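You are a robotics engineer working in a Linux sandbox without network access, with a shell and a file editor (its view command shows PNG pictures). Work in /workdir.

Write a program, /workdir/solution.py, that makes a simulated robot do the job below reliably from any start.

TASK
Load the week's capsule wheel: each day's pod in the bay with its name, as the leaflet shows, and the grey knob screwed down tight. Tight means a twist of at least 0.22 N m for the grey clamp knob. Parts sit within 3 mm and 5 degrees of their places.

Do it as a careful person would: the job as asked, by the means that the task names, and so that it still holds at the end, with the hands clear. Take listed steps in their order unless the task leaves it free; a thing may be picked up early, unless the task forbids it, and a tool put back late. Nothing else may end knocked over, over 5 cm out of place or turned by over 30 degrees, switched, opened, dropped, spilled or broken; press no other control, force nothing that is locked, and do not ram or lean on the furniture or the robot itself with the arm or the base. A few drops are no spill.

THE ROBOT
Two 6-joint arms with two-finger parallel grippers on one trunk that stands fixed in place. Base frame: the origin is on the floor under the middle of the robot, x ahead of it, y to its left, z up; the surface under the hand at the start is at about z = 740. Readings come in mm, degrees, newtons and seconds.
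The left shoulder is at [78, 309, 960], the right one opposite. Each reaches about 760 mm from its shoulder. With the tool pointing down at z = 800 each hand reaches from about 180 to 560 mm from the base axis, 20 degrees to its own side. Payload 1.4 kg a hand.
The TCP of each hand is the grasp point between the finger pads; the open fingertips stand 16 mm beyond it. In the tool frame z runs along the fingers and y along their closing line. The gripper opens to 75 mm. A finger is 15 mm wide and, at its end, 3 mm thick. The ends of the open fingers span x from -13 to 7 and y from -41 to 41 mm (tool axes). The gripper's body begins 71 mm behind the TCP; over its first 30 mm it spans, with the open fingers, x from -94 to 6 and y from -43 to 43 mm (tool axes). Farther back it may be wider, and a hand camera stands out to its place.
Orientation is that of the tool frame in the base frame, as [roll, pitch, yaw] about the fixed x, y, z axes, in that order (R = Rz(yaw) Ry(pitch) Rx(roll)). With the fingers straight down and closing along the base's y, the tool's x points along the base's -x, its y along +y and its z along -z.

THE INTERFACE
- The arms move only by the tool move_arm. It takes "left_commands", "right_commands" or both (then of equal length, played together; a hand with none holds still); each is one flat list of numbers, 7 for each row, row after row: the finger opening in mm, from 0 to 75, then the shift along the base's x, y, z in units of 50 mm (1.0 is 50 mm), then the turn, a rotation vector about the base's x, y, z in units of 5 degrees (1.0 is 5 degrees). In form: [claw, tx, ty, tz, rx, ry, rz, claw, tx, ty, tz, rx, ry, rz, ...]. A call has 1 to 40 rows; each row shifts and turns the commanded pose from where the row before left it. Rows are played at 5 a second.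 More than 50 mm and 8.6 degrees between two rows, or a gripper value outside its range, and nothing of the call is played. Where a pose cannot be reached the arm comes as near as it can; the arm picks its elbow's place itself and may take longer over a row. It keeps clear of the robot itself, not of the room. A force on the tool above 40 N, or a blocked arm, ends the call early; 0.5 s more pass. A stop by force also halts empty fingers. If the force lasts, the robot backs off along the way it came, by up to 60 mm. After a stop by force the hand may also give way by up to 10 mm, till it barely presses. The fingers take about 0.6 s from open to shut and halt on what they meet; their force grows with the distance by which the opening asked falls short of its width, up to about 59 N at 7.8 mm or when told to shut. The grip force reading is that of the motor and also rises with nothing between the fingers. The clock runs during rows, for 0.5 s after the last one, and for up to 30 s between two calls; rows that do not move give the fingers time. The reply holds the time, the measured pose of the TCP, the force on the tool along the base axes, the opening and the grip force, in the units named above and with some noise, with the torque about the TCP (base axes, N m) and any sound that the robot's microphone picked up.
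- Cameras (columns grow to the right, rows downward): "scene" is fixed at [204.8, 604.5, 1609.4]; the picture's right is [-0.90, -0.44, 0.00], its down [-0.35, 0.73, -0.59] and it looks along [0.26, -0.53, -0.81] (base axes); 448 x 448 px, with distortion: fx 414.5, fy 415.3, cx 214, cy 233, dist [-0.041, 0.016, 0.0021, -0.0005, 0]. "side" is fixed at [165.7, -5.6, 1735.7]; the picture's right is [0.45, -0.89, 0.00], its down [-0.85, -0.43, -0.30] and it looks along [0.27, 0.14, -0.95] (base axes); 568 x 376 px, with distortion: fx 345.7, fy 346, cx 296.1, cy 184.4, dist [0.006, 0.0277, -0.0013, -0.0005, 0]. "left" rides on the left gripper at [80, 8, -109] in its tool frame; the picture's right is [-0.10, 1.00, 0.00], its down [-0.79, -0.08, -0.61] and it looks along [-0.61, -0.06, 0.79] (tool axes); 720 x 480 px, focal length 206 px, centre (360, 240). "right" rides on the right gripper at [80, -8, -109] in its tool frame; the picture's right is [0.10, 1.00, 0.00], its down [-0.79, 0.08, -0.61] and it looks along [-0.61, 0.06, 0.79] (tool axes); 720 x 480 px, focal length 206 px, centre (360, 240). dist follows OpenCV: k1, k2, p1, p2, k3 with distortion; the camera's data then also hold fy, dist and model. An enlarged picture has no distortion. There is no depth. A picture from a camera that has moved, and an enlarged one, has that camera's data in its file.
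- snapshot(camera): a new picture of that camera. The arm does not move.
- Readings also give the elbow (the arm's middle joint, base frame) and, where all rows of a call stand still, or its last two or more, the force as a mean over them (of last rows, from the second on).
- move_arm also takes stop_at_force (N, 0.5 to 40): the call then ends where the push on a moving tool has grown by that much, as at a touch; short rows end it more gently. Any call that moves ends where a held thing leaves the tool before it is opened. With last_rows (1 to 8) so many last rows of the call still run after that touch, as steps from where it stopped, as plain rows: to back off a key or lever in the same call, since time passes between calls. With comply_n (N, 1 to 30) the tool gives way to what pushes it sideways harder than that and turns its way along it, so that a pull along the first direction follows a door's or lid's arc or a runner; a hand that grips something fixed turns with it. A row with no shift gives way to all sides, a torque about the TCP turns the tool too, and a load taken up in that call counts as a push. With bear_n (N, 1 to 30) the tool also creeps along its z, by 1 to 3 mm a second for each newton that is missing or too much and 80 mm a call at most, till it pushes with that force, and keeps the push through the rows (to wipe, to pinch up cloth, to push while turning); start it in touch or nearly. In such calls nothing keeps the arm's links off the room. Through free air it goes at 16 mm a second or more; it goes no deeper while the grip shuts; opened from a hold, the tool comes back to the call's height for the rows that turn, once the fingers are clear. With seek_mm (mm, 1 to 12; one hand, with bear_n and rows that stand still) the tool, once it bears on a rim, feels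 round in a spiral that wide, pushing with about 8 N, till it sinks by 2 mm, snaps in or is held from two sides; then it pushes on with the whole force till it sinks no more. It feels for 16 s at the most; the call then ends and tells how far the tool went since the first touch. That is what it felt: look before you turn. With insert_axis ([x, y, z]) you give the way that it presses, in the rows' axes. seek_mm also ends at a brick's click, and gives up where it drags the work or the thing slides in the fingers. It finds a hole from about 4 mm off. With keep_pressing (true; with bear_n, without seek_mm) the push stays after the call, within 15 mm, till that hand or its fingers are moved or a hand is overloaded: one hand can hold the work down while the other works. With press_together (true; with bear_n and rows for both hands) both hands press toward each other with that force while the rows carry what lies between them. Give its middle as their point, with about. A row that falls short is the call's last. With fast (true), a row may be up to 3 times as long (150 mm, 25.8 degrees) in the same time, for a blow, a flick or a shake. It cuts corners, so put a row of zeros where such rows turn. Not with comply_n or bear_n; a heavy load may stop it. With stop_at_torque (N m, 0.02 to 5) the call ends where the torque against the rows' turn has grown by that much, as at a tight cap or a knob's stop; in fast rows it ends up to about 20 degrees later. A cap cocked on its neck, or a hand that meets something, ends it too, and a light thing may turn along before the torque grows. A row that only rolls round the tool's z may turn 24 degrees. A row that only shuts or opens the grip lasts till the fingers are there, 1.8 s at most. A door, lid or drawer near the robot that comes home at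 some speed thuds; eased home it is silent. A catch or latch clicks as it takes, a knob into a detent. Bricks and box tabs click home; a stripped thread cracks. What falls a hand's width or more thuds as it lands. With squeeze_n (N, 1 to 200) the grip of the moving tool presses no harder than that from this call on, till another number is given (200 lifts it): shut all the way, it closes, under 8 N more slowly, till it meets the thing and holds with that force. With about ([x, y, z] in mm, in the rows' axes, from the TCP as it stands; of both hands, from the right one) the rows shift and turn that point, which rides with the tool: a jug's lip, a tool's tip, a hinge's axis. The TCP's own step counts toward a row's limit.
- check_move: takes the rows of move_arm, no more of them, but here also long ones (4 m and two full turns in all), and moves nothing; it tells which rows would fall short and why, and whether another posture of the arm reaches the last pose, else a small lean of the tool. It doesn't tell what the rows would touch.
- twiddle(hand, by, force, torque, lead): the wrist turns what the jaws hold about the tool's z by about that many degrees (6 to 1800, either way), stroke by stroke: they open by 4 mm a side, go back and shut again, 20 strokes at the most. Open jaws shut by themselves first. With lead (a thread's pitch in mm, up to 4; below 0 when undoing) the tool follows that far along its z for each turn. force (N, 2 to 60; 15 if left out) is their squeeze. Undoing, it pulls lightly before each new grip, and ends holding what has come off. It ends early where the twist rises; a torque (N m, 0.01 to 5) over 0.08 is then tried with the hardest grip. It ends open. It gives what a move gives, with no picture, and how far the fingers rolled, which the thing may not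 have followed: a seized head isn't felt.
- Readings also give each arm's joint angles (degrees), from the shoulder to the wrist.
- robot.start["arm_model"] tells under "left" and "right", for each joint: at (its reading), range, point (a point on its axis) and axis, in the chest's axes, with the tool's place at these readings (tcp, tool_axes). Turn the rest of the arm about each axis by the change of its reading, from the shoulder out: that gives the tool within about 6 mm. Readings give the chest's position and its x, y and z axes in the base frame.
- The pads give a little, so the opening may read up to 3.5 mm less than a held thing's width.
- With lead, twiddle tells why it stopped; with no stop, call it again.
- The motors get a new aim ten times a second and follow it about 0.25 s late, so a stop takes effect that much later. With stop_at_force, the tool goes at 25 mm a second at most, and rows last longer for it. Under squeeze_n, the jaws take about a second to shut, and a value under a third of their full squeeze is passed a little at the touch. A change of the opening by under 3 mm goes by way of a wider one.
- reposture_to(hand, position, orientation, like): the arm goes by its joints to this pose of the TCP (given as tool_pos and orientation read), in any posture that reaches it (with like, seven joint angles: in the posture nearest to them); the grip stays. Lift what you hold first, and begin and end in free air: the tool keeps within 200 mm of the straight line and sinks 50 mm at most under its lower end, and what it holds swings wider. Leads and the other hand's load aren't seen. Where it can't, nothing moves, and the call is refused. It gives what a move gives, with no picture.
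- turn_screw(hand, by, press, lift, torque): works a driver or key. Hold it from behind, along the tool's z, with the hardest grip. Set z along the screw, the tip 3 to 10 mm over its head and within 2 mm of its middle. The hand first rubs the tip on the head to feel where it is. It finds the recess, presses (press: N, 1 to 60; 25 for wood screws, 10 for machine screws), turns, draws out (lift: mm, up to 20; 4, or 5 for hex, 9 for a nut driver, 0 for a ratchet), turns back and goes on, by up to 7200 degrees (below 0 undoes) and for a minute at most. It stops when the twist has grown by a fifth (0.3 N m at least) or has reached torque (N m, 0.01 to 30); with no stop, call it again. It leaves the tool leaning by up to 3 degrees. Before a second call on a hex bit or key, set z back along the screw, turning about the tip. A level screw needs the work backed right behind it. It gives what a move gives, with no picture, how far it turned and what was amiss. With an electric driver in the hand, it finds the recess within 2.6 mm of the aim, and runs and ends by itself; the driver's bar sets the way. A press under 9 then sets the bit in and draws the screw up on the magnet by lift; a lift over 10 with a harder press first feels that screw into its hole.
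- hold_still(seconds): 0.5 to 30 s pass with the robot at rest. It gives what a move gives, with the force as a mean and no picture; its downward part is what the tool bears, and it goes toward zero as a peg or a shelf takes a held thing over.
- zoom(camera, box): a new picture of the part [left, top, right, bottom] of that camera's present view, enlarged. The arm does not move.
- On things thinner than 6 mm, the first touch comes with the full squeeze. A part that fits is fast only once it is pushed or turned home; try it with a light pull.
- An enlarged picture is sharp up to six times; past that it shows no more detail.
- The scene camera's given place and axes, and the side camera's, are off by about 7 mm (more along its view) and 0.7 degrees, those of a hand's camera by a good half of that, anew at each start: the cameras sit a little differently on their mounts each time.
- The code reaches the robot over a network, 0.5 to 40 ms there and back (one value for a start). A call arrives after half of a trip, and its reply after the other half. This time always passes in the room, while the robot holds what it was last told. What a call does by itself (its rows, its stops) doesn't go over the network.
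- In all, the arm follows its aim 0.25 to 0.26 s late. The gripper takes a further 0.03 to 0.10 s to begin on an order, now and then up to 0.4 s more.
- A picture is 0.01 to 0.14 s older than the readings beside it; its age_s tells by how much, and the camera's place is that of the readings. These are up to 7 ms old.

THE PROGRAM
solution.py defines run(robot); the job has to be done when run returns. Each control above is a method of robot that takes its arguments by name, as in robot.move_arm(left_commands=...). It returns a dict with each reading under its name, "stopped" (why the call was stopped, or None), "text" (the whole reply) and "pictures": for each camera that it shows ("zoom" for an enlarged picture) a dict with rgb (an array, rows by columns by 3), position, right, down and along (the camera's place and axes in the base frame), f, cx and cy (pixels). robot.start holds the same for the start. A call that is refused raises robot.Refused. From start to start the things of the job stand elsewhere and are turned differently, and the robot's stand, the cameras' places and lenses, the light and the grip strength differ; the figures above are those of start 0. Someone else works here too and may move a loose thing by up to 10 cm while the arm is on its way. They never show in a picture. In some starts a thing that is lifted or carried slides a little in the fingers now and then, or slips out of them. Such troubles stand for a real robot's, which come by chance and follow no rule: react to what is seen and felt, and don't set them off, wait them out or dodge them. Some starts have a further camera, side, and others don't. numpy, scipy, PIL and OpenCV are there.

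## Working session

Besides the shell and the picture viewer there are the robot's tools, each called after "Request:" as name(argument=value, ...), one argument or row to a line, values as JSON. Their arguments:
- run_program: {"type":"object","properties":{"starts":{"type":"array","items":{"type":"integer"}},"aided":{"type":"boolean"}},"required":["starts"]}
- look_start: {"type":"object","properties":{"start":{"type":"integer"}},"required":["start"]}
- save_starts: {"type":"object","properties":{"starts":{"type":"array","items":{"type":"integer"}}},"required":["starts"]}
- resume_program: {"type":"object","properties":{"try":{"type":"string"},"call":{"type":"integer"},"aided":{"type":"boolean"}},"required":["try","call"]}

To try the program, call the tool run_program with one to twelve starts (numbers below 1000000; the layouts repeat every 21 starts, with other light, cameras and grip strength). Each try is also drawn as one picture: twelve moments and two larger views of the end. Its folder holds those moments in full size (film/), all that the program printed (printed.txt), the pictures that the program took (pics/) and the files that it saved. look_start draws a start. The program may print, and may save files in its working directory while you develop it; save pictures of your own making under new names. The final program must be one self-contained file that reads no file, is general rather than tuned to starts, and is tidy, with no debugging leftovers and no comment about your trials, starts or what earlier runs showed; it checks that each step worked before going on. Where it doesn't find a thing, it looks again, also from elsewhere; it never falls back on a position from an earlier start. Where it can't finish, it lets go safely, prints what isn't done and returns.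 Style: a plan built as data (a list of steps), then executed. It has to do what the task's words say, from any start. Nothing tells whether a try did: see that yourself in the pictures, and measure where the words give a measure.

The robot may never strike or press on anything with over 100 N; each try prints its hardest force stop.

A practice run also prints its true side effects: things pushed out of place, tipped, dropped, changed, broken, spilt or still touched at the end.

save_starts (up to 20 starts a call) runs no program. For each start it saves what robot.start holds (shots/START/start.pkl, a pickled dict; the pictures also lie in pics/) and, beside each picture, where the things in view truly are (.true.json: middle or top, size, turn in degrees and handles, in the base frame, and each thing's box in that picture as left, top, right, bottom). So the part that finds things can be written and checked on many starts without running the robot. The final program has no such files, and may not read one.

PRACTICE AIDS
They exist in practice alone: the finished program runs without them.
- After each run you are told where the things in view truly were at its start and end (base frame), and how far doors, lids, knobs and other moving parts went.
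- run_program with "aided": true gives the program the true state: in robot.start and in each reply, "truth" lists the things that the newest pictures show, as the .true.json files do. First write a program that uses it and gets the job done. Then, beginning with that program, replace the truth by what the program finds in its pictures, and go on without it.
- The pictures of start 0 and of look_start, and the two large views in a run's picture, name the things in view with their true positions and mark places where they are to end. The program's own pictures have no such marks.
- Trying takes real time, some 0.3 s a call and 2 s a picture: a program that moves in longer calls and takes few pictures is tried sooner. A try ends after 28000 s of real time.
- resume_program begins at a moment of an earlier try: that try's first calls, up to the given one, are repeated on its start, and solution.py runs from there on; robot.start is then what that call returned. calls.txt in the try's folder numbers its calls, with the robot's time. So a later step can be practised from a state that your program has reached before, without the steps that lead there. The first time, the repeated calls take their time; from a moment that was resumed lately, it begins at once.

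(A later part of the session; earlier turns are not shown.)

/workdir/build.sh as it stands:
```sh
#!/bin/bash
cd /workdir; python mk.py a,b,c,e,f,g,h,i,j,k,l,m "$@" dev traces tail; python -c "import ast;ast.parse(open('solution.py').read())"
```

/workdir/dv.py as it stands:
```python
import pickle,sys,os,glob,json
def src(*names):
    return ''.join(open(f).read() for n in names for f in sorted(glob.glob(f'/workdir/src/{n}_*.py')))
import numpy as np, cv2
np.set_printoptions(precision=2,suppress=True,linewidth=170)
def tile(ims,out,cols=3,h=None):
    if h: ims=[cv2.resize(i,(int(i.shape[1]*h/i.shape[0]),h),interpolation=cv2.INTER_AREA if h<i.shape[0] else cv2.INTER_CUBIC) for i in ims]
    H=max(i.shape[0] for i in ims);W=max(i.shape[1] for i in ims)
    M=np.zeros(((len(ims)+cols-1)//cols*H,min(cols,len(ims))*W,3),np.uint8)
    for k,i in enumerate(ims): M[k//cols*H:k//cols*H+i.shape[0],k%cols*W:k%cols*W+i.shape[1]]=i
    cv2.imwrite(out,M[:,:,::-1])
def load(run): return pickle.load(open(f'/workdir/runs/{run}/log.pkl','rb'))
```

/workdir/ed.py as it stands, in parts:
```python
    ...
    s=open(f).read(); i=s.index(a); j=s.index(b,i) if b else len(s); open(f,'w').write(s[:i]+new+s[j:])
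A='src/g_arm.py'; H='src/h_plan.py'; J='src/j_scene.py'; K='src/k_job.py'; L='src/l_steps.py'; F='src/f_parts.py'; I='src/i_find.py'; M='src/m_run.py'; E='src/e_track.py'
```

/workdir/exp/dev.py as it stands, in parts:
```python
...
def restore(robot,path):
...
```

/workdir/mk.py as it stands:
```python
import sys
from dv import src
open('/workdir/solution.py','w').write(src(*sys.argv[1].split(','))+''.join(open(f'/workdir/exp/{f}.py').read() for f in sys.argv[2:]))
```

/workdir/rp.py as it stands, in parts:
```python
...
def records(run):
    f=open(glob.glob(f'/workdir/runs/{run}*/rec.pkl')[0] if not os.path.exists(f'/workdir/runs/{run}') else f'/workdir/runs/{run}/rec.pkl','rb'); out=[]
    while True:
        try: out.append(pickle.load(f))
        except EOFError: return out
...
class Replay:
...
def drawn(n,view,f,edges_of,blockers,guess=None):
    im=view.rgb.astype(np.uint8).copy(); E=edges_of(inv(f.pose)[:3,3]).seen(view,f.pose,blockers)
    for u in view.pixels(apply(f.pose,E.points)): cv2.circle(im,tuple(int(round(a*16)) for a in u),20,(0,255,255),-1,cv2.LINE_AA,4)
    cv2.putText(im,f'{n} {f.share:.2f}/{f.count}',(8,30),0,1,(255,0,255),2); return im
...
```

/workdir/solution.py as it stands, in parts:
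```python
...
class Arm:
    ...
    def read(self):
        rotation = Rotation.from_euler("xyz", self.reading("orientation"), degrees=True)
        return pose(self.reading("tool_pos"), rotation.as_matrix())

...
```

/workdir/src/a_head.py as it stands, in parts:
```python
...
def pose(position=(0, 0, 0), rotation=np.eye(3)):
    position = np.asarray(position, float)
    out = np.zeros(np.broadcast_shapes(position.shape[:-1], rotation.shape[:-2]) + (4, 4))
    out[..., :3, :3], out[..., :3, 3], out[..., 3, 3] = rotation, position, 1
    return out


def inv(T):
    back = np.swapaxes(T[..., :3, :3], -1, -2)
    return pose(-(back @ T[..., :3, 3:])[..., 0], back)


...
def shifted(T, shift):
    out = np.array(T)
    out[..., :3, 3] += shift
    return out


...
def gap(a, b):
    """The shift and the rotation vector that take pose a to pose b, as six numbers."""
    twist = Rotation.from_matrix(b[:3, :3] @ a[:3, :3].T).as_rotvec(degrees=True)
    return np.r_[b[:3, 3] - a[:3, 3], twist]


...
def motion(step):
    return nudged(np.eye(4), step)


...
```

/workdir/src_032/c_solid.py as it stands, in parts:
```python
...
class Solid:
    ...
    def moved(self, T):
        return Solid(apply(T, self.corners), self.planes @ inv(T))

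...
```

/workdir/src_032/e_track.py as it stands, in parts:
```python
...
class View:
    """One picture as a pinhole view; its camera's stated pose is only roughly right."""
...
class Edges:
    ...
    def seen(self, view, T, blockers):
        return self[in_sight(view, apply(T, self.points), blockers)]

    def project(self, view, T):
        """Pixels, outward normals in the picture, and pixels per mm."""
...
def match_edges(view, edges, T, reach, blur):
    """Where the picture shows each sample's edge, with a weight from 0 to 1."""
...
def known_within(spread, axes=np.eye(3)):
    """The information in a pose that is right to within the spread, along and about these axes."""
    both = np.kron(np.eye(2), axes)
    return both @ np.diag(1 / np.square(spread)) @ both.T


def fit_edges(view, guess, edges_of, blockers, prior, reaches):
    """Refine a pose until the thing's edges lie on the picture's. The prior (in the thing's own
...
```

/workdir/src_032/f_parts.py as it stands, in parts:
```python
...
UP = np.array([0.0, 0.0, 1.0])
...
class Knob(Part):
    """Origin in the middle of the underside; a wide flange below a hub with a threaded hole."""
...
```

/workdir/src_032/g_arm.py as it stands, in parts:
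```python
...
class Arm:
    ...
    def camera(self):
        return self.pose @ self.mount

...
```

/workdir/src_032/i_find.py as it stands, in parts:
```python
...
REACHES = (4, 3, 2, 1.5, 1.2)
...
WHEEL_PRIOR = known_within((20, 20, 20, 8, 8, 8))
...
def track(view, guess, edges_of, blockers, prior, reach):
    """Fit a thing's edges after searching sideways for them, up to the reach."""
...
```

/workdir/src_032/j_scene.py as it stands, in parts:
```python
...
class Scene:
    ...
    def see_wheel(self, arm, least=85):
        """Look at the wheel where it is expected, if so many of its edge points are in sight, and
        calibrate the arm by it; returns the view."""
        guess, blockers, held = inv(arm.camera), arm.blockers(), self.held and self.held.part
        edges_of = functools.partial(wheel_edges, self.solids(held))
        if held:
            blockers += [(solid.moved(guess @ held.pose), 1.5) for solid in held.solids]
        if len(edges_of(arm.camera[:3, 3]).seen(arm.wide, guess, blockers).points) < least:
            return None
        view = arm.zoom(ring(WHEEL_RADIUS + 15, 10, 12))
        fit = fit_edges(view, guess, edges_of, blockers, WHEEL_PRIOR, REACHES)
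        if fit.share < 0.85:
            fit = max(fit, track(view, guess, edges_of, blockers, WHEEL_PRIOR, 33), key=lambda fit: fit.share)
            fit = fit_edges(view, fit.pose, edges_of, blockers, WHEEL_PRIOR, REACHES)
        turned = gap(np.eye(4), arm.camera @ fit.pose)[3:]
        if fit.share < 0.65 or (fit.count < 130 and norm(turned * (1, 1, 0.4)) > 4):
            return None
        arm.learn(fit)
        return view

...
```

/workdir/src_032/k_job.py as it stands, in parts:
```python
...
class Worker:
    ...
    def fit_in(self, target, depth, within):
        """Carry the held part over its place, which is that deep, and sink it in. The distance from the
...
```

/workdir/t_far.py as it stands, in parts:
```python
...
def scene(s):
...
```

```bash
cd /workdir; cat > t28.py <<'EOF'
from dv import *
exec(src(*'a,b,c,e,f,g,h,i,j'.split(',')))
sc=Scene()
solids=[s.moved(p.goal) for p in sc.pods for s in p.solids]
ims=[]
for n in (485,489,492,515,520,523,526,550,554,557,559,561):
    d=json.load(open(f'runs/035_start2021/pics/{n}_zoom.json')); d['rgb']=cv2.imread(f'runs/035_start2021/pics/{n}_zoom.png')[:,:,::-1]
    v=View(d); guess=inv(v.stated)@pose((500,112,752))
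    knob=[s.moved(pose((0,0,63 if n not in(485,515,550) else 90))) for s in Knob.solids]
    eo=functools.partial(wheel_edges,solids+knob)
    f=track(v,guess,eo,[],WHEEL_PRIOR,33)
    f=fit_edges(v,f.pose,eo,[],WHEEL_PRIOR,REACHES)
    e=eo(inv(f.pose)[:3,3]).seen(v,f.pose,[])
    found,normals,w=match_edges(v,e,f.pose,1.2,0.15)
    px,_,scale=e.project(v,f.pose)
    ok=(w>0)&(np.abs(((found-px)*normals).sum(-1))<np.maximum(0.5*scale,1.2))
    print(n,round(f.share,2),f.count,len(e.points),gap(np.eye(4),inv(guess)@f.pose))
    im=np.ascontiguousarray(d['rgb'])
    for p,o in zip(px,ok): cv2.circle(im,tuple(int(round(x)) for x in p),2,(0,255,0) if o else (255,0,0),-1)
    cv2.putText(im,str(n),(5,30),0,1,(255,0,255),2)
    if n in(489,492,523,526): ims.append(im)
tile(ims,'v/b.png',cols=2)
EOF
python t28.py
```

```text
485 0.81 111 137 [ 3.07 -9.32  2.03 -0.59 -1.72 -7.52]
489 0.8 101 126 [ 3.35 -7.24  2.01 -0.67 -1.78 -6.49]
numpy/_core/fromnumeric.py:3860: RuntimeWarning: Mean of empty slice.
  return _methods._mean(a, axis=axis, dtype=dtype,
numpy/_core/_methods.py:144: RuntimeWarning: invalid value encountered in scalar divide
  ret = ret.dtype.type(ret / rcount)
Traceback (most recent call last):
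  File "/workdir/t28.py", line 14, in <module>
    found,normals,w=match_edges(v,e,f.pose,1.2,0.15)
                    ~~~~~~~~~~~^^^^^^^^^^^^^^^^^^^^^
  File "<string>", line 302, in match_edges
  File "<string>", line 285, in edge_strength
ValueError: cannot convert float NaN to integer
```

View /workdir/v/b.png

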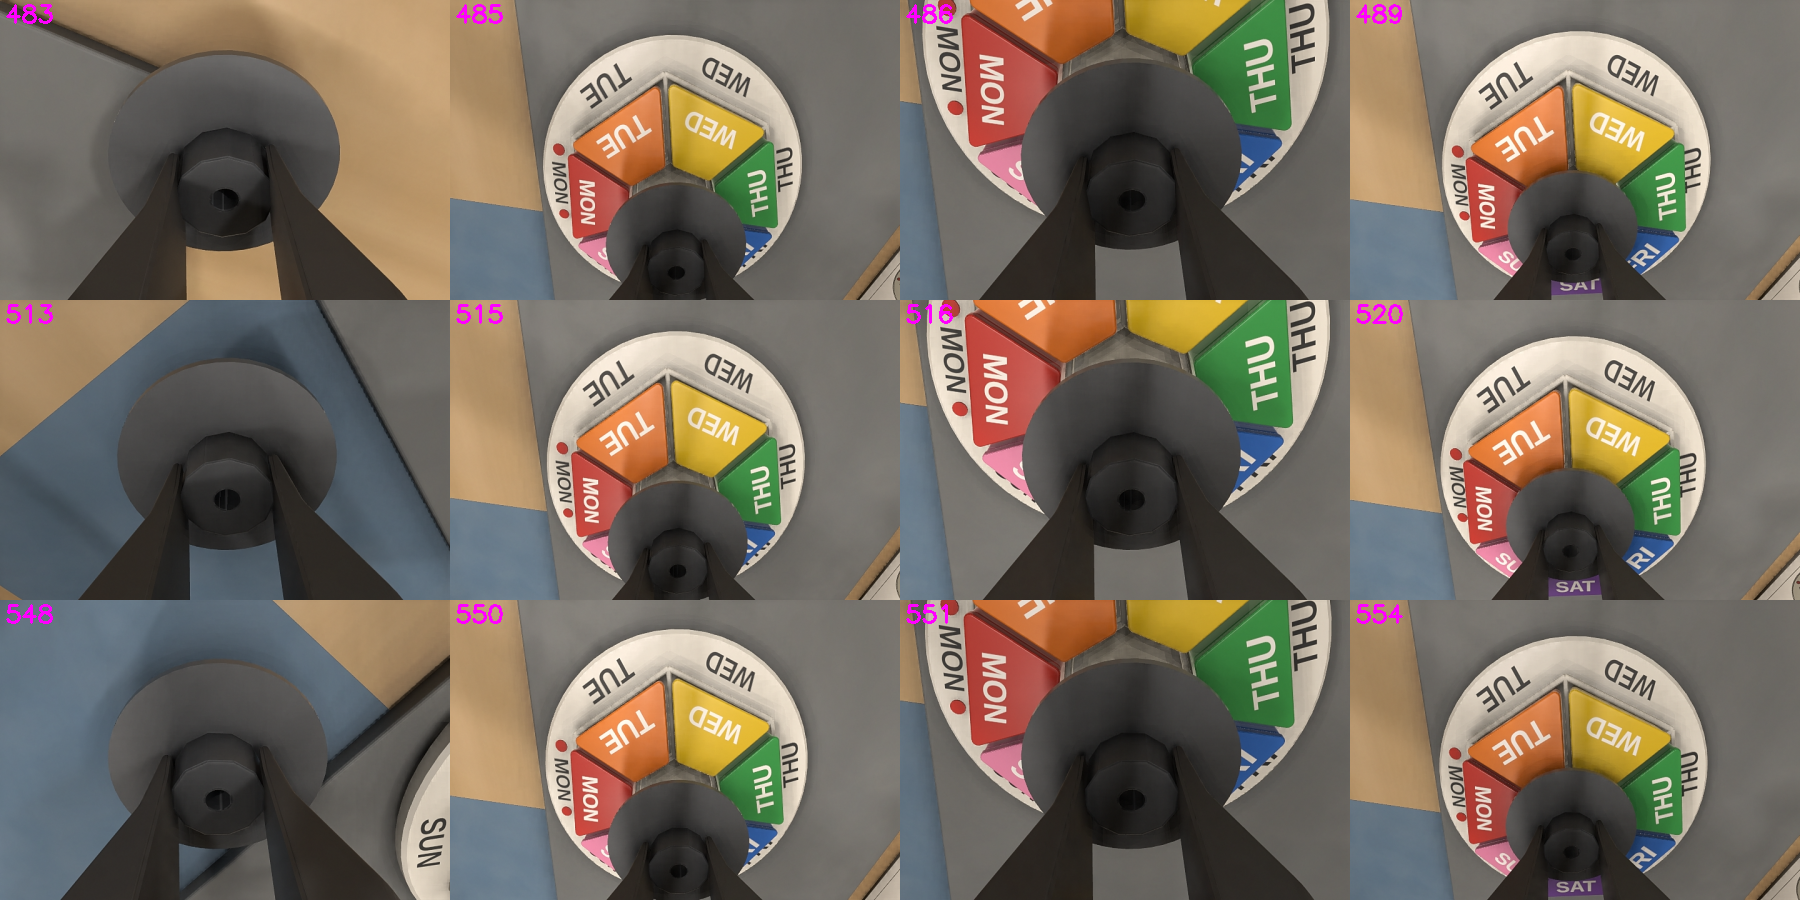

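```bash
cd /workdir; cat exp/dev.py | head -70; grep -n "see_wheel\|learn\|fit_edges" exp/traces.py; cat rp.py | head -60
```

```text
# ======== development harness (not part of the final program)
import pickle,time,traceback,os
np.set_printoptions(precision=1,suppress=True,linewidth=200)
LOGF=open('log.txt','w') if 'OFFLINE' not in globals() else None
NOW=[0,0]
def log(*a): print(f'[{NOW[0]} {NOW[1]:.0f}s]',*a,file=LOGF,flush=True)
def small(r):
    r=dict(r); r['pictures']={k:dict(v,rgb=cv2.imencode('.png',np.ascontiguousarray(v['rgb']),[cv2.IMWRITE_PNG_COMPRESSION,1])[1]) for k,v in r.get('pictures',{}).items()}; return r
class Recorder:
    def __init__(s,robot):
        s.r=robot; s.start=robot.start; s.Refused=robot.Refused; s.f=open('rec.pkl','wb'); pickle.dump(('start',{},small(robot.start)),s.f)
    def __getattr__(s,name):
        def call(**k):
            r=getattr(s.r,name)(**k); pickle.dump((name,k,small(r)),s.f); s.f.flush(); NOW[0]+=1; NOW[1]=r.get('clock',NOW[1])
            if r.get('stopped'): log('STOPPED',r['stopped'])
            if 'out of reach' in r['text']: log('STOPPED SHORT (out of reach)')
            for l in r['text'].split('\n'):
                if 'sound' in l or 'hear' in l or 'microphone' in l: log('SOUND',l[:150])
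            return r
        return call
def P(T): return 'None' if T is None else f'{T[:3,3]} h{heading_of(T):.1f} t{tilt_of(T):.1f}'
def show(x):
    if isinstance(x,np.ndarray): return P(x) if x.shape==(4,4) else str(x) if x.size<8 else ''
    if isinstance(x,Arm): return x.side
    if isinstance(x,(Pod,Knob)): return x.name[:3]
    if isinstance(x,Fit): return f'fit{x.share:.2f}/{x.count}'
    if isinstance(x,Transfer): return f'<{x.arm.side} {x.part.name[:3]} w{x.width} slant{180-tilt_of(x.target@x.grip):.0f} room{x.arm.room(x.target@x.grip):.0f} {"FINAL" if x.final else P(x.target)}>'
    if isinstance(x,(list,tuple)): return '['+','.join(map(show,x))+']' if len(x)<9 else ''
    if isinstance(x,float): return f'{x:.2f}'
    return str(x) if x is None or isinstance(x,(int,str,bool,np.bool_)) else ''
def trace(cls,*names,before=False):
    for name in names:
        if not hasattr(cls,name): continue
        def wrap(f,name=name):
            def g(s,*a,**k):
                if before: log('>',name,*map(show,a))
                try: r=f(s,*a,**k)
                except Setback as e:
                    if not hasattr(e,'told'): log('SETBACK in',name,e); e.told=1
                    raise
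                if not before: log('  ',name,*map(show,a[:3] if name!='measure' or len(a)<4 else a[:2]),'->',*([P(r.pose)] if isinstance(r,Fit) else []),show(r),*([gap(a[3],r.pose)] if name=='measure' and len(a)>3 and a[3] is not None and r is not None else []),LAST[0] if name=='measure' and r is None else '')
                return r
            return g
        setattr(cls,name,wrap(getattr(cls,name)))
LAST=['']
_fe=fit_edges
def fit_edges(view,*a):
    f=_fe(view,*a)
    if len(LAST)<2 or LAST[1] is not view or f.share>LAST[2]: LAST[:]=show(f),view,f.share
    return f
_learn=Arm.learn
def learn(s,f): log('   learn',s.side,show(f),gap(np.eye(4),s.camera@f.pose)); _learn(s,f)
Arm.learn=learn
exec(open('/workdir/exp/traces.py').read()) if 'OFFLINE' in globals() else None
def save(job):
    if LOGF is None: return
    sc=job.scene; h=sc.held
    st=dict(arms=[{k:v for k,v in vars(a).items() if k not in('robot','linkage','wide','reply')} for a in job.arms],start=small(job.arms[0].robot.start),
        parts=[(p.pose,p.placed) for p in sc.parts],board=sc.board,job={k:v for k,v in vars(job).items() if isinstance(v,(int,float,bool))},
        held=h and (job.arms.index(h.arm),sc.parts.index(h.part),h.grip,h.width,h.target,h.final))
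    pickle.dump(st,open(f'state_{NOW[0]}.pkl','wb')); log('saved')
def restore(robot,path):
    st=pickle.load(open(path,'rb')); now=robot.start; s0=dict(st['start']); s0['pictures']={k:dict(v,rgb=cv2.imdecode(v['rgb'],1)) for k,v in s0['pictures'].items()}
    robot.start=s0; job=Job(robot); sc=job.scene; NOW[0]=int(path.split('_')[-1][:-4])
    r=robot.hold_still(seconds=.5)
    for a,d in zip(job.arms,st['arms']): vars(a).update(d); a.reply=r
    for p,(T,pl) in zip(sc.parts,st['parts']): p.pose,p.placed=T,pl
    sc.board=st['board']; vars(job).update(st['job']); job.inspected={'open'}; job.calibrated=list(job.arms)
    for p in sc.pods:
22:_sw=Scene.see_wheel
23:def see_wheel(s,arm,**k):
27:Scene.see_wheel=see_wheel
from dv import *
OFFLINE=True
exec(src(*'abcefghijklm')); exec(open('/workdir/exp/dev.py').read())
def big(r):
    r=dict(r); r['pictures']={k:dict(v,rgb=cv2.imdecode(v['rgb'],1)) for k,v in r.get('pictures',{}).items()}; return r
def records(run):
    f=open(glob.glob(f'/workdir/runs/{run}*/rec.pkl')[0] if not os.path.exists(f'/workdir/runs/{run}') else f'/workdir/runs/{run}/rec.pkl','rb'); out=[]
    while True:
        try: out.append(pickle.load(f))
        except EOFError: return out
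class End(BaseException): pass
class Replay:
    Refused=KeyError
    def __init__(s,rec,stop=None): s.rec=rec; s.i=0; s.start=big(rec[0][2]); s.stop=stop or len(rec); s.last=0
    def segment(s):
        j=s.last+1
        while j<len(s.rec) and s.rec[j][0] in('zoom','snapshot'): yield j; j+=1
    def give(s,j):
        s.i=j; NOW[:]=j,s.rec[j][2].get('clock',0)
        if j>=s.stop: raise End
        return big(s.rec[j][2])
    def snapshot(s,camera):
        js=[j for j in s.segment() if s.rec[j][0]=='snapshot' and s.rec[j][1]['camera']==camera]
        if not js: js=[j for j in range(s.last,0,-1) if s.rec[j][0]=='snapshot' and s.rec[j][1]['camera']==camera]; print('(old snapshot)')
        return s.give(next((j for j in js if j>s.i),js[0]))
    def zoom(s,camera,box):
        js=[j for j in s.segment() if s.rec[j][0]=='zoom' and s.rec[j][1]['camera']==camera]
        d=lambda j:np.abs(np.array(s.rec[j][1]['box'])-box).max()/(box[2]-box[0])
        j=min(js,key=lambda j:d(j)+.01*(j<=s.i)) if js else None
        if j is not None and d(j)<.25: return s.give(j)
        print('(made-up zoom)'); r=s.snapshot(camera); p=dict(r['pictures'][camera]); k=720/(box[2]-box[0])
        p['rgb']=cv2.warpAffine(p['rgb'],np.array([[k,0,-k*box[0]+(k-1)/2],[0,k,-k*box[1]+(k-1)/2]]),(720,480),flags=cv2.INTER_CUBIC); p['f']*=k; p['cx']=(p['cx']-box[0])*k; p['cy']=(p['cy']-box[1])*k
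        return dict(r,pictures={'zoom':p})
    def __getattr__(s,name):
        def call(**k):
            j=max([s.last,*s.segment()])+1
            if j>=len(s.rec): raise End
            s.last=j; return s.give(j)
        return call
FITS=[]
exec(open("/workdir/exp/traces.py").read()) if 0 else None
_fit=fit_edges
def fit_edges(view,guess,edges_of,blockers,*a):
    f=_fit(view,guess,edges_of,blockers,*a); FITS.append((NOW[0],view,f,edges_of,blockers,guess)); del FITS[:-60]; return f
def drawn(n,view,f,edges_of,blockers,guess=None):
    im=view.rgb.astype(np.uint8).copy(); E=edges_of(inv(f.pose)[:3,3]).seen(view,f.pose,blockers)
    for u in view.pixels(apply(f.pose,E.points)): cv2.circle(im,tuple(int(round(a*16)) for a in u),20,(0,255,255),-1,cv2.LINE_AA,4)
    cv2.putText(im,f'{n} {f.share:.2f}/{f.count}',(8,30),0,1,(255,0,255),2); return im
def sheet(first=0,last=1e9,cols=3,h=320):
    best={}
    for e in FITS:
        if first<=e[0]<=last and (e[0] not in best or e[2].share>=best[e[0]][2].share): best[e[0]]=e
    tile([drawn(*e) for e in best.values()],'/workdir/v/a.png',cols,h)
def pics(rec,ns,cols=3,h=320): tile([list(big(rec[n][2])['pictures'].values())[0]['rgb'] for n in ns],'/workdir/v/a.png',cols,h)
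```

```bash
cd /workdir; sed -n 20,28p exp/traces.py; ./build.sh; md5sum solution.py final_034.py
```

```text
    r=_stroke(s,arm,grip,start,end,height,*a,**k); log(f'   stroke {start:.0f}>{end:.0f} h{height:.1f} M',np.round(arm.reading('moment')*100),'F',arm.reading('contact_force'),f'w{arm.width:.1f}',r or ''); return r
Job.stroke=stroke
_sw=Scene.see_wheel
def see_wheel(s,arm,**k):
    r=_sw(s,arm,**k); h=s.held
    if h and h.arm is arm and norm(h.place[:2,3])<70 and h.place[2,3]<75: log('   held at',gap(getattr(h.part,'goal',pose(49*UP,turn(2,heading_of(h.place)))),h.place),'F',arm.reading('contact_force'))
    return r
Scene.see_wheel=see_wheel
trace(Job,'overlook',before=True)
f2b14de3224365fe3caf12447358b69d  solution.py
1135ef5a1b10c40b36ca5ccb788511b2  final_034.py
```

Request:
run_program(
  starts=[2021],
  aided=false,
)

```text
start 2021: the program ran to its end; ended at 898 s after 628 calls; force stops 0; side effects: none; picture: runs/036_start2021/film.png
truly, at the start (base frame, mm): red monday pod middle [504.0, -101.0, 766.0], turned -177.0 degrees; orange tuesday pod middle [549.0, 456.0, 754.0], turned 137.0 degrees; yellow wednesday pod middle [592.0, -63.0, 766.0], turned 77.0 degrees; green thursday pod middle [526.0, 272.0, 766.0], turned -161.0 degrees; blue friday pod middle [386.0, -235.0, 754.0], turned 10.0 degrees; purple saturday pod middle [637.0, 370.0, 766.0], turned -20.0 degrees; pink sunday pod middle [646.0, -138.0, 766.0], turned -174.0 degrees; grey clamp knob middle [394.0, 416.0, 763.0], turned -129.0 degrees; divider middle [515.0, -500.0, 774.0], turned 0.0 degrees; slotted block middle [515.0, -500.0, 750.0], turned 0.0 degrees; pod wheel middle [500.0, 110.0, 780.0], turned -90.0 degrees
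truly, at the end (base frame, mm): red monday pod middle [448.0, 114.0, 780.0], turned -90.0 degrees; orange tuesday pod middle [467.0, 155.0, 780.0], turned -141.0 degrees; yellow wednesday pod middle [510.0, 165.0, 780.0], turned 167.0 degrees; green thursday pod middle [546.0, 137.0, 780.0], turned 116.0 degrees; blue friday pod middle [545.0, 92.0, 780.0], turned 64.0 degrees; purple saturday pod middle [510.0, 64.0, 780.0], turned 13.0 degrees; pink sunday pod middle [467.0, 74.0, 780.0], turned -38.0 degrees; grey clamp knob middle [499.0, 114.0, 805.0], turned -100.0 degrees; divider middle [515.0, -500.0, 774.0], turned 0.0 degrees; slotted block middle [515.0, -500.0, 750.0], turned 0.0 degrees; cloth tray middle [275.0, -725.0, 762.0], turned -90.0 degrees
Setback in 'set the knob on the stud': the wheel is not where it was
The wheel is loaded and the knob is tight.
```

```bash
cd /workdir; cp final_034.py solution.py; grep -nE -B16 -A4 "SETBACK" runs/036_start2021/log.txt | cut -c1-200; grep -nE "careful_stroke" runs/036_start2021/log.txt | cut -c1-200; cat t15.py
```

```text
543-[400 468s]    trim [-0.3 -0.3  1.2  0.2 -0.1 -0.2]
544-[400 468s]    travel left [-108.7  305.8   65.6] h180.0 t179.9 -> None 
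545-[401 468s]    learn left fit1.00/122 [ 0.3  1.7 -0.7  0.3 -0.   0.1]
546-[402 468s]    measure left cla -> [-105.6  306.     0.2] h-0.0 t0.1 fit0.92/146 [-0.   0.2  0.6 -0.1  0.2 -0. ] 
547-[404 472s]    approach miss [-1.8 -0.6 -0.2 -0.1  0.2  0. ]
548-[405 472s]    measure left cla -> [-105.   305.8    0. ] h0.0 t0.2 fit0.91/132 [ 0.7 -0.2 -0.1  0.  -0.3  0. ] 
549-[408 475s]    measure_held fit0.88/115 [ 0.2 -0.1  0.3  0.2 -0.2  0.1] w30.7
550-[408 475s]    next_transfer True -> <left cla w30 slant0 room18 FINAL> 
551-[408 475s] > fit_in [ 0.  0. 49.] h-75.0 t0.0 7.00
552-[408 475s] saved
553-[409 479s]    trim [ 0.  -2.7 -0.9 -0.6 -0.  -0.1]
554-[409 479s]    travel left [ -1.2   4.6 111.8] h105.0 t179.7 -> None 
555-[410 479s]    learn left fit1.00/141 [-1.1 -0.9 -0.1  0.2  0.1 -0.2]
556-[411 479s]    measure_held fit0.80/104 [ 0.1  0.  -0.1 -0.   0.3 -0. ] w30.7
557-[413 484s]    approach miss [-1.9  1.9 -4.4  0.5  1.   0.2]
558-[414 484s]    held at [-2.4  2.6  6.6  0.5  1.   0. ] F [-9.3  4.1 -1.7]
559:[414 484s] SETBACK in fit_in the wheel is not where it was
560-[414 484s] > recover
561-[415 485s]    next_transfer False -> <left cla w30 slant0 room47 [-165.  -90.  -12.] h0.0 t0.0> 
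562-[415 485s] > stand [-165.  -90.  -12.] h0.0 t0.0
563-[416 490s]    trim [-1.   0.6 -1.1 -0.2  0.2  0.1]
736:[599 850s]    careful_stroke left [-4.9  0.6 24.2] h-179.9 t175.0 51.55 -> 0.00 
751:[615 869s]    careful_stroke left [-3.1  0.3 24.1] h179.9 t174.8 51.62 -> 0.57 
from rp import *
import rp
runname,n,method=sys.argv[1],int(sys.argv[2]),sys.argv[3]; ns=eval(sys.argv[4])
rec=records(runname); R=Replay(rec,max(ns)+1)
R.last=max(j for j in range(n+1) if rec[j][0] not in('zoom','snapshot')); R.i=n; R.hold_still=lambda seconds: rec[R.last][2]
job=restore(R,f'runs/{runname}/state_{n}.pkl')
if len(sys.argv)<7: rp.log=lambda *a:None
keep={}
_f=rp.fit_edges
def fe(*x):
    f=_f(*x); e=rp.FITS[-1]
    if e[0] in ns and (e[0] not in keep or f.share>=keep[e[0]][2].share): keep[e[0]]=e
    return f
rp.fit_edges=fe
try: exec(method)
except (End,Setback) as e: print('ended',e)
tile([drawn(*keep[n]) if n in keep else list(big(rec[n][2])['pictures'].values())[0]['rgb'] for n in ns if rec[n][0] in('zoom','snapshot')],'v/a.png',int(sys.argv[5]) if len(sys.argv)>5 else 3,360)
```

```bash
cd /workdir; cat > t29.py <<'EOF'
from rp import *
import rp
rec=records('036_start2021'); n=408; R=Replay(rec,416)
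R.last=max(j for j in range(n+1) if rec[j][0] not in('zoom','snapshot')); R.i=n; R.hold_still=lambda seconds: rec[R.last][2]
job=restore(R,f'runs/036_start2021/state_{n}.pkl'); rp.log=lambda *a:None
try: job.fit_in(shifted(job.scene.held.target,-7*UP),7,within=.8)
except (End,Setback) as e: print('ended',e)
arm=job.scene.held.arm
for e in rp.FITS:
    if e[0]==414: print(e[0],round(e[2].share,2),e[2].count,gap(np.eye(4),arm.camera@e[2].pose),'guess',gap(np.eye(4),arm.camera@e[5]))
tile([drawn(*e) for e in rp.FITS if e[0] in(410,414)],'v/a.png',2,480)
EOF
python t29.py
```

```text
ended the wheel is not where it was
414 0.79 92 [ 0.9  0.3 -0.3  4.7  1.3  0.5] guess [-0.  0.  0.  0.  0.  0.]
414 0.79 92 [ 0.9  0.3 -0.3  4.7  1.3  0.5] guess [-0.   1.5  0.   0.   0.   0. ]
414 0.79 92 [ 0.9  0.4 -0.4  4.8  1.3  0.5] guess [ 0.9  0.3 -0.3  4.7  1.3  0.5]
```

View /workdir/v/a.png

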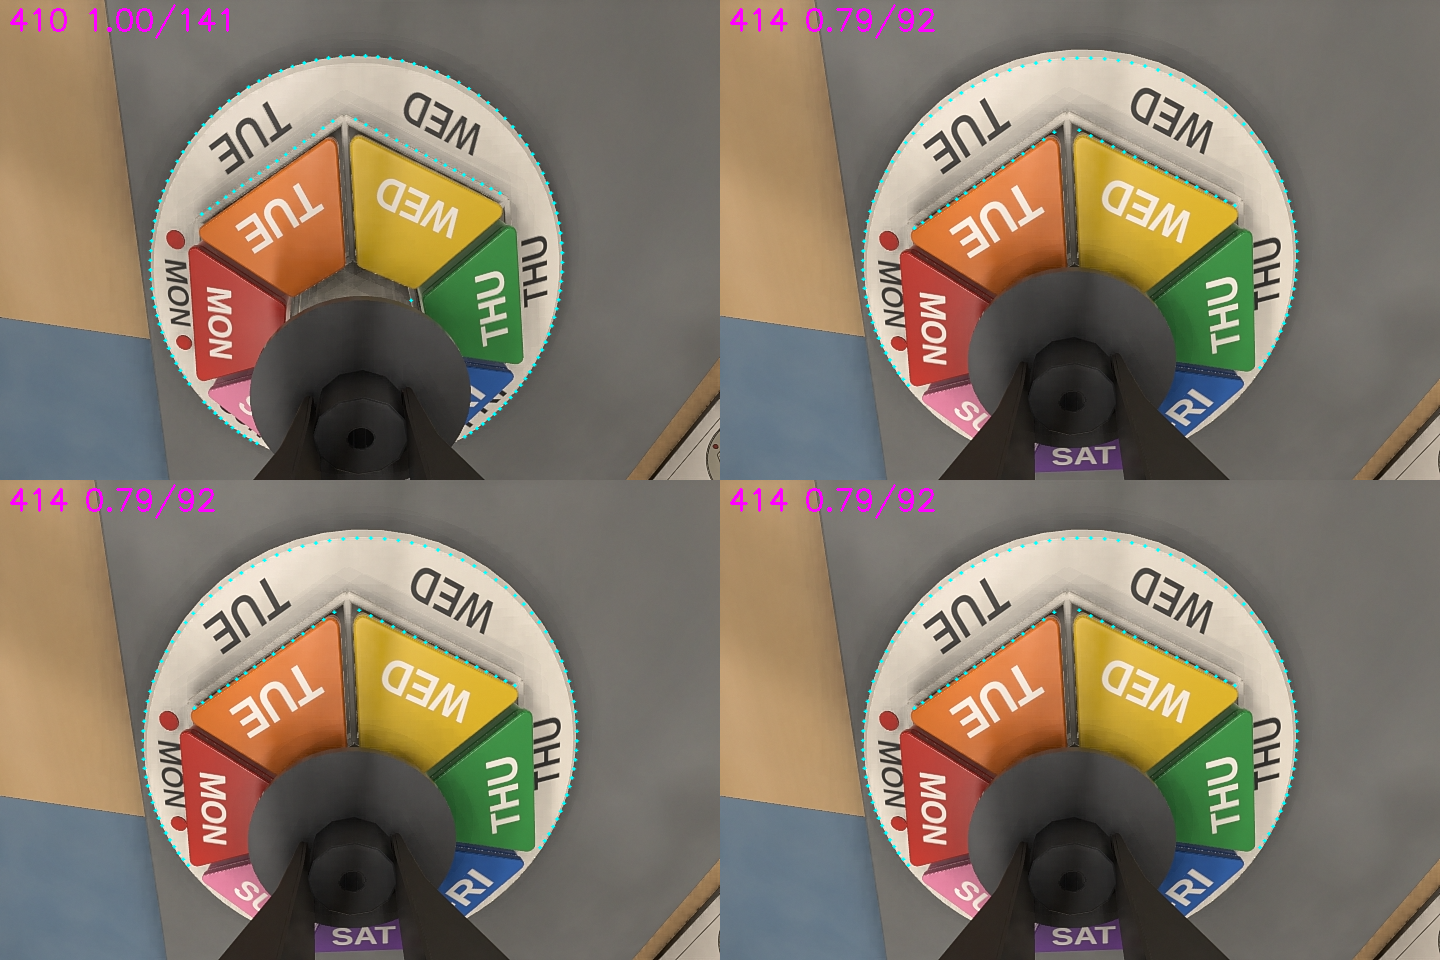

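```bash
cd /workdir; cat >> t29.py <<'EOF'
_,view,f,eo,bl,guess=[e for e in rp.FITS if e[0]==414][0]
G=lambda f:(round(f.share,2),int(f.count),gap(np.eye(4),arm.camera@f.pose))
for k in (1,2,3): print('short',REACHES[k:],*G(fit_edges(view,guess,eo,bl,WHEEL_PRIOR,REACHES[k:])))
rng=np.random.default_rng(0); res=[]
for i in range(40):
    g=guess@motion(rng.normal(size=6)*(1.5,1.5,1.5,.3,.3,.5))
    a=fit_edges(view,g,eo,bl,WHEEL_PRIOR,REACHES)
    b=fit_edges(view,g,eo,bl,WHEEL_PRIOR,REACHES[3:])
    rim=fit_edges(view,g,rim_edges,bl,known_within((20,20,20,.5,.5,.01)),REACHES).pose
    c=fit_edges(view,rim,eo,bl,WHEEL_PRIOR,REACHES[3:])
    res.append([a.share,b.share,c.share])
    if i<5: print(*G(a),'|',*G(b),'|',*G(c))
print((np.array(res)>.9).mean(0))
EOF
python t29.py
```

```text
ended the wheel is not where it was
414 0.79 92 [ 0.9  0.3 -0.3  4.7  1.3  0.5] guess [-0.  0.  0.  0.  0.  0.]
414 0.79 92 [ 0.9  0.3 -0.3  4.7  1.3  0.5] guess [-0.   1.5  0.   0.   0.   0. ]
414 0.79 92 [ 0.9  0.4 -0.4  4.8  1.3  0.5] guess [ 0.9  0.3 -0.3  4.7  1.3  0.5]
short (3, 2, 1.5, 1.2) 0.8 97 [ 0.5  1.7 -0.2  0.   0.2 -7.7]
short (2, 1.5, 1.2) 0.75 89 [-1.2  0.5 -1.3  3.3 -2.9  0.5]
short (1.5, 1.2) 0.64 79 [-0.9  0.3 -0.5  0.9 -1.9 -0. ]
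0.79 92 [ 0.9  0.3 -0.3  4.7  1.3  0.5] | 0.6 70 [-0.6  0.1 -0.4  2.4 -1.4 -0.7] | 1.0 117 [ 0.5  1.7 -0.3  0.   0.1  0.3]
1.0 117 [ 0.5  1.7 -0.3  0.   0.1  0.3] | 0.92 109 [ 0.5  1.7 -0.3  0.1  0.1  0.3] | 1.0 117 [ 0.5  1.7 -0.3  0.   0.1  0.3]
1.0 117 [ 0.5  1.7 -0.3  0.   0.1  0.3] | 0.52 62 [-1.6  0.3  1.1  2.7 -2.2  0.4] | 1.0 117 [ 0.5  1.7 -0.3  0.   0.1  0.3]
1.0 117 [ 0.5  1.7 -0.3  0.   0.1  0.3] | 1.0 117 [ 0.5  1.7 -0.3  0.   0.1  0.3] | 1.0 117 [ 0.5  1.7 -0.3  0.   0.1  0.3]
0.79 92 [ 0.9  0.3 -0.3  4.7  1.3  0.5] | 0.65 76 [ 2.1  0.6 -0.3  1.3  2.3 -1.7] | 1.0 117 [ 0.5  1.7 -0.3  0.   0.1  0.3]
[0.5 0.3 1. ]
```

```bash
cd /workdir; cp -r src src_034; python - <<'EOF'
p='src/j_scene.py'; s=open(p).read()
a='''        fit = fit_edges(view, guess, edges_of, blockers, WHEEL_PRIOR, REACHES)
        if fit.share < 0.85:
            fit = max(fit, track('''
b='''        fit = fit_edges(view, guess, edges_of, blockers, WHEEL_PRIOR, REACHES)
        if fit.share < 0.85:  # a pod's edge may pass for a wall's, so go by the rim first
            rim = fit_edges(view, guess, rim_edges, blockers, known_within((20, 20, 20, 0.5, 0.5, 0.01)), REACHES)
            fit = max(fit, fit_edges(view, rim.pose, edges_of, blockers, WHEEL_PRIOR, REACHES[3:]), key=lambda fit: fit.share)
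        if fit.share < 0.85:  # the wheel may have slid
            fit = max(fit, track('''
assert s.count(a)==1; open(p,'w').write(s.replace(a,b))
EOF
python t29.py 2>&1 | head -5; python mk.py a,b,c,e,f,g,h,i,j,k,l,m; cp solution.py final_037.py; diff final_034.py solution.py; python -c "import solution"; md5sum solution.py
```

```text
ended 
414 0.79 92 [ 0.7 -1.8 17.4  4.8  1.3  0.2] guess [-0.2 -2.1 17.7  0.1  0.  -0.3]
414 0.91 106 [ 0.4 -0.4 17.5  0.   0.2 -0.3] guess [-0.2 -2.1 17.7  0.1  0.  -0.3]
414 1.0 117 [ 0.3 -0.4 17.5  0.1  0.1  0. ] guess [ 0.4 -0.4 17.5  0.   0.2 -0.3]
short (3, 2, 1.5, 1.2) 0.8 97 [ 0.4 -0.4 17.5  0.1  0.2 -7.9]
1217c1217,1220
<         if fit.share < 0.85:
---
>         if fit.share < 0.85:  # a pod's edge may pass for a wall's, so go by the rim first
>             rim = fit_edges(view, guess, rim_edges, blockers, known_within((20, 20, 20, 0.5, 0.5, 0.01)), REACHES)
>             fit = max(fit, fit_edges(view, rim.pose, edges_of, blockers, WHEEL_PRIOR, REACHES[3:]), key=lambda fit: fit.share)
>         if fit.share < 0.85:  # the wheel may have slid
b2eb77c285e874becaf68881e9c346e2  solution.py
```

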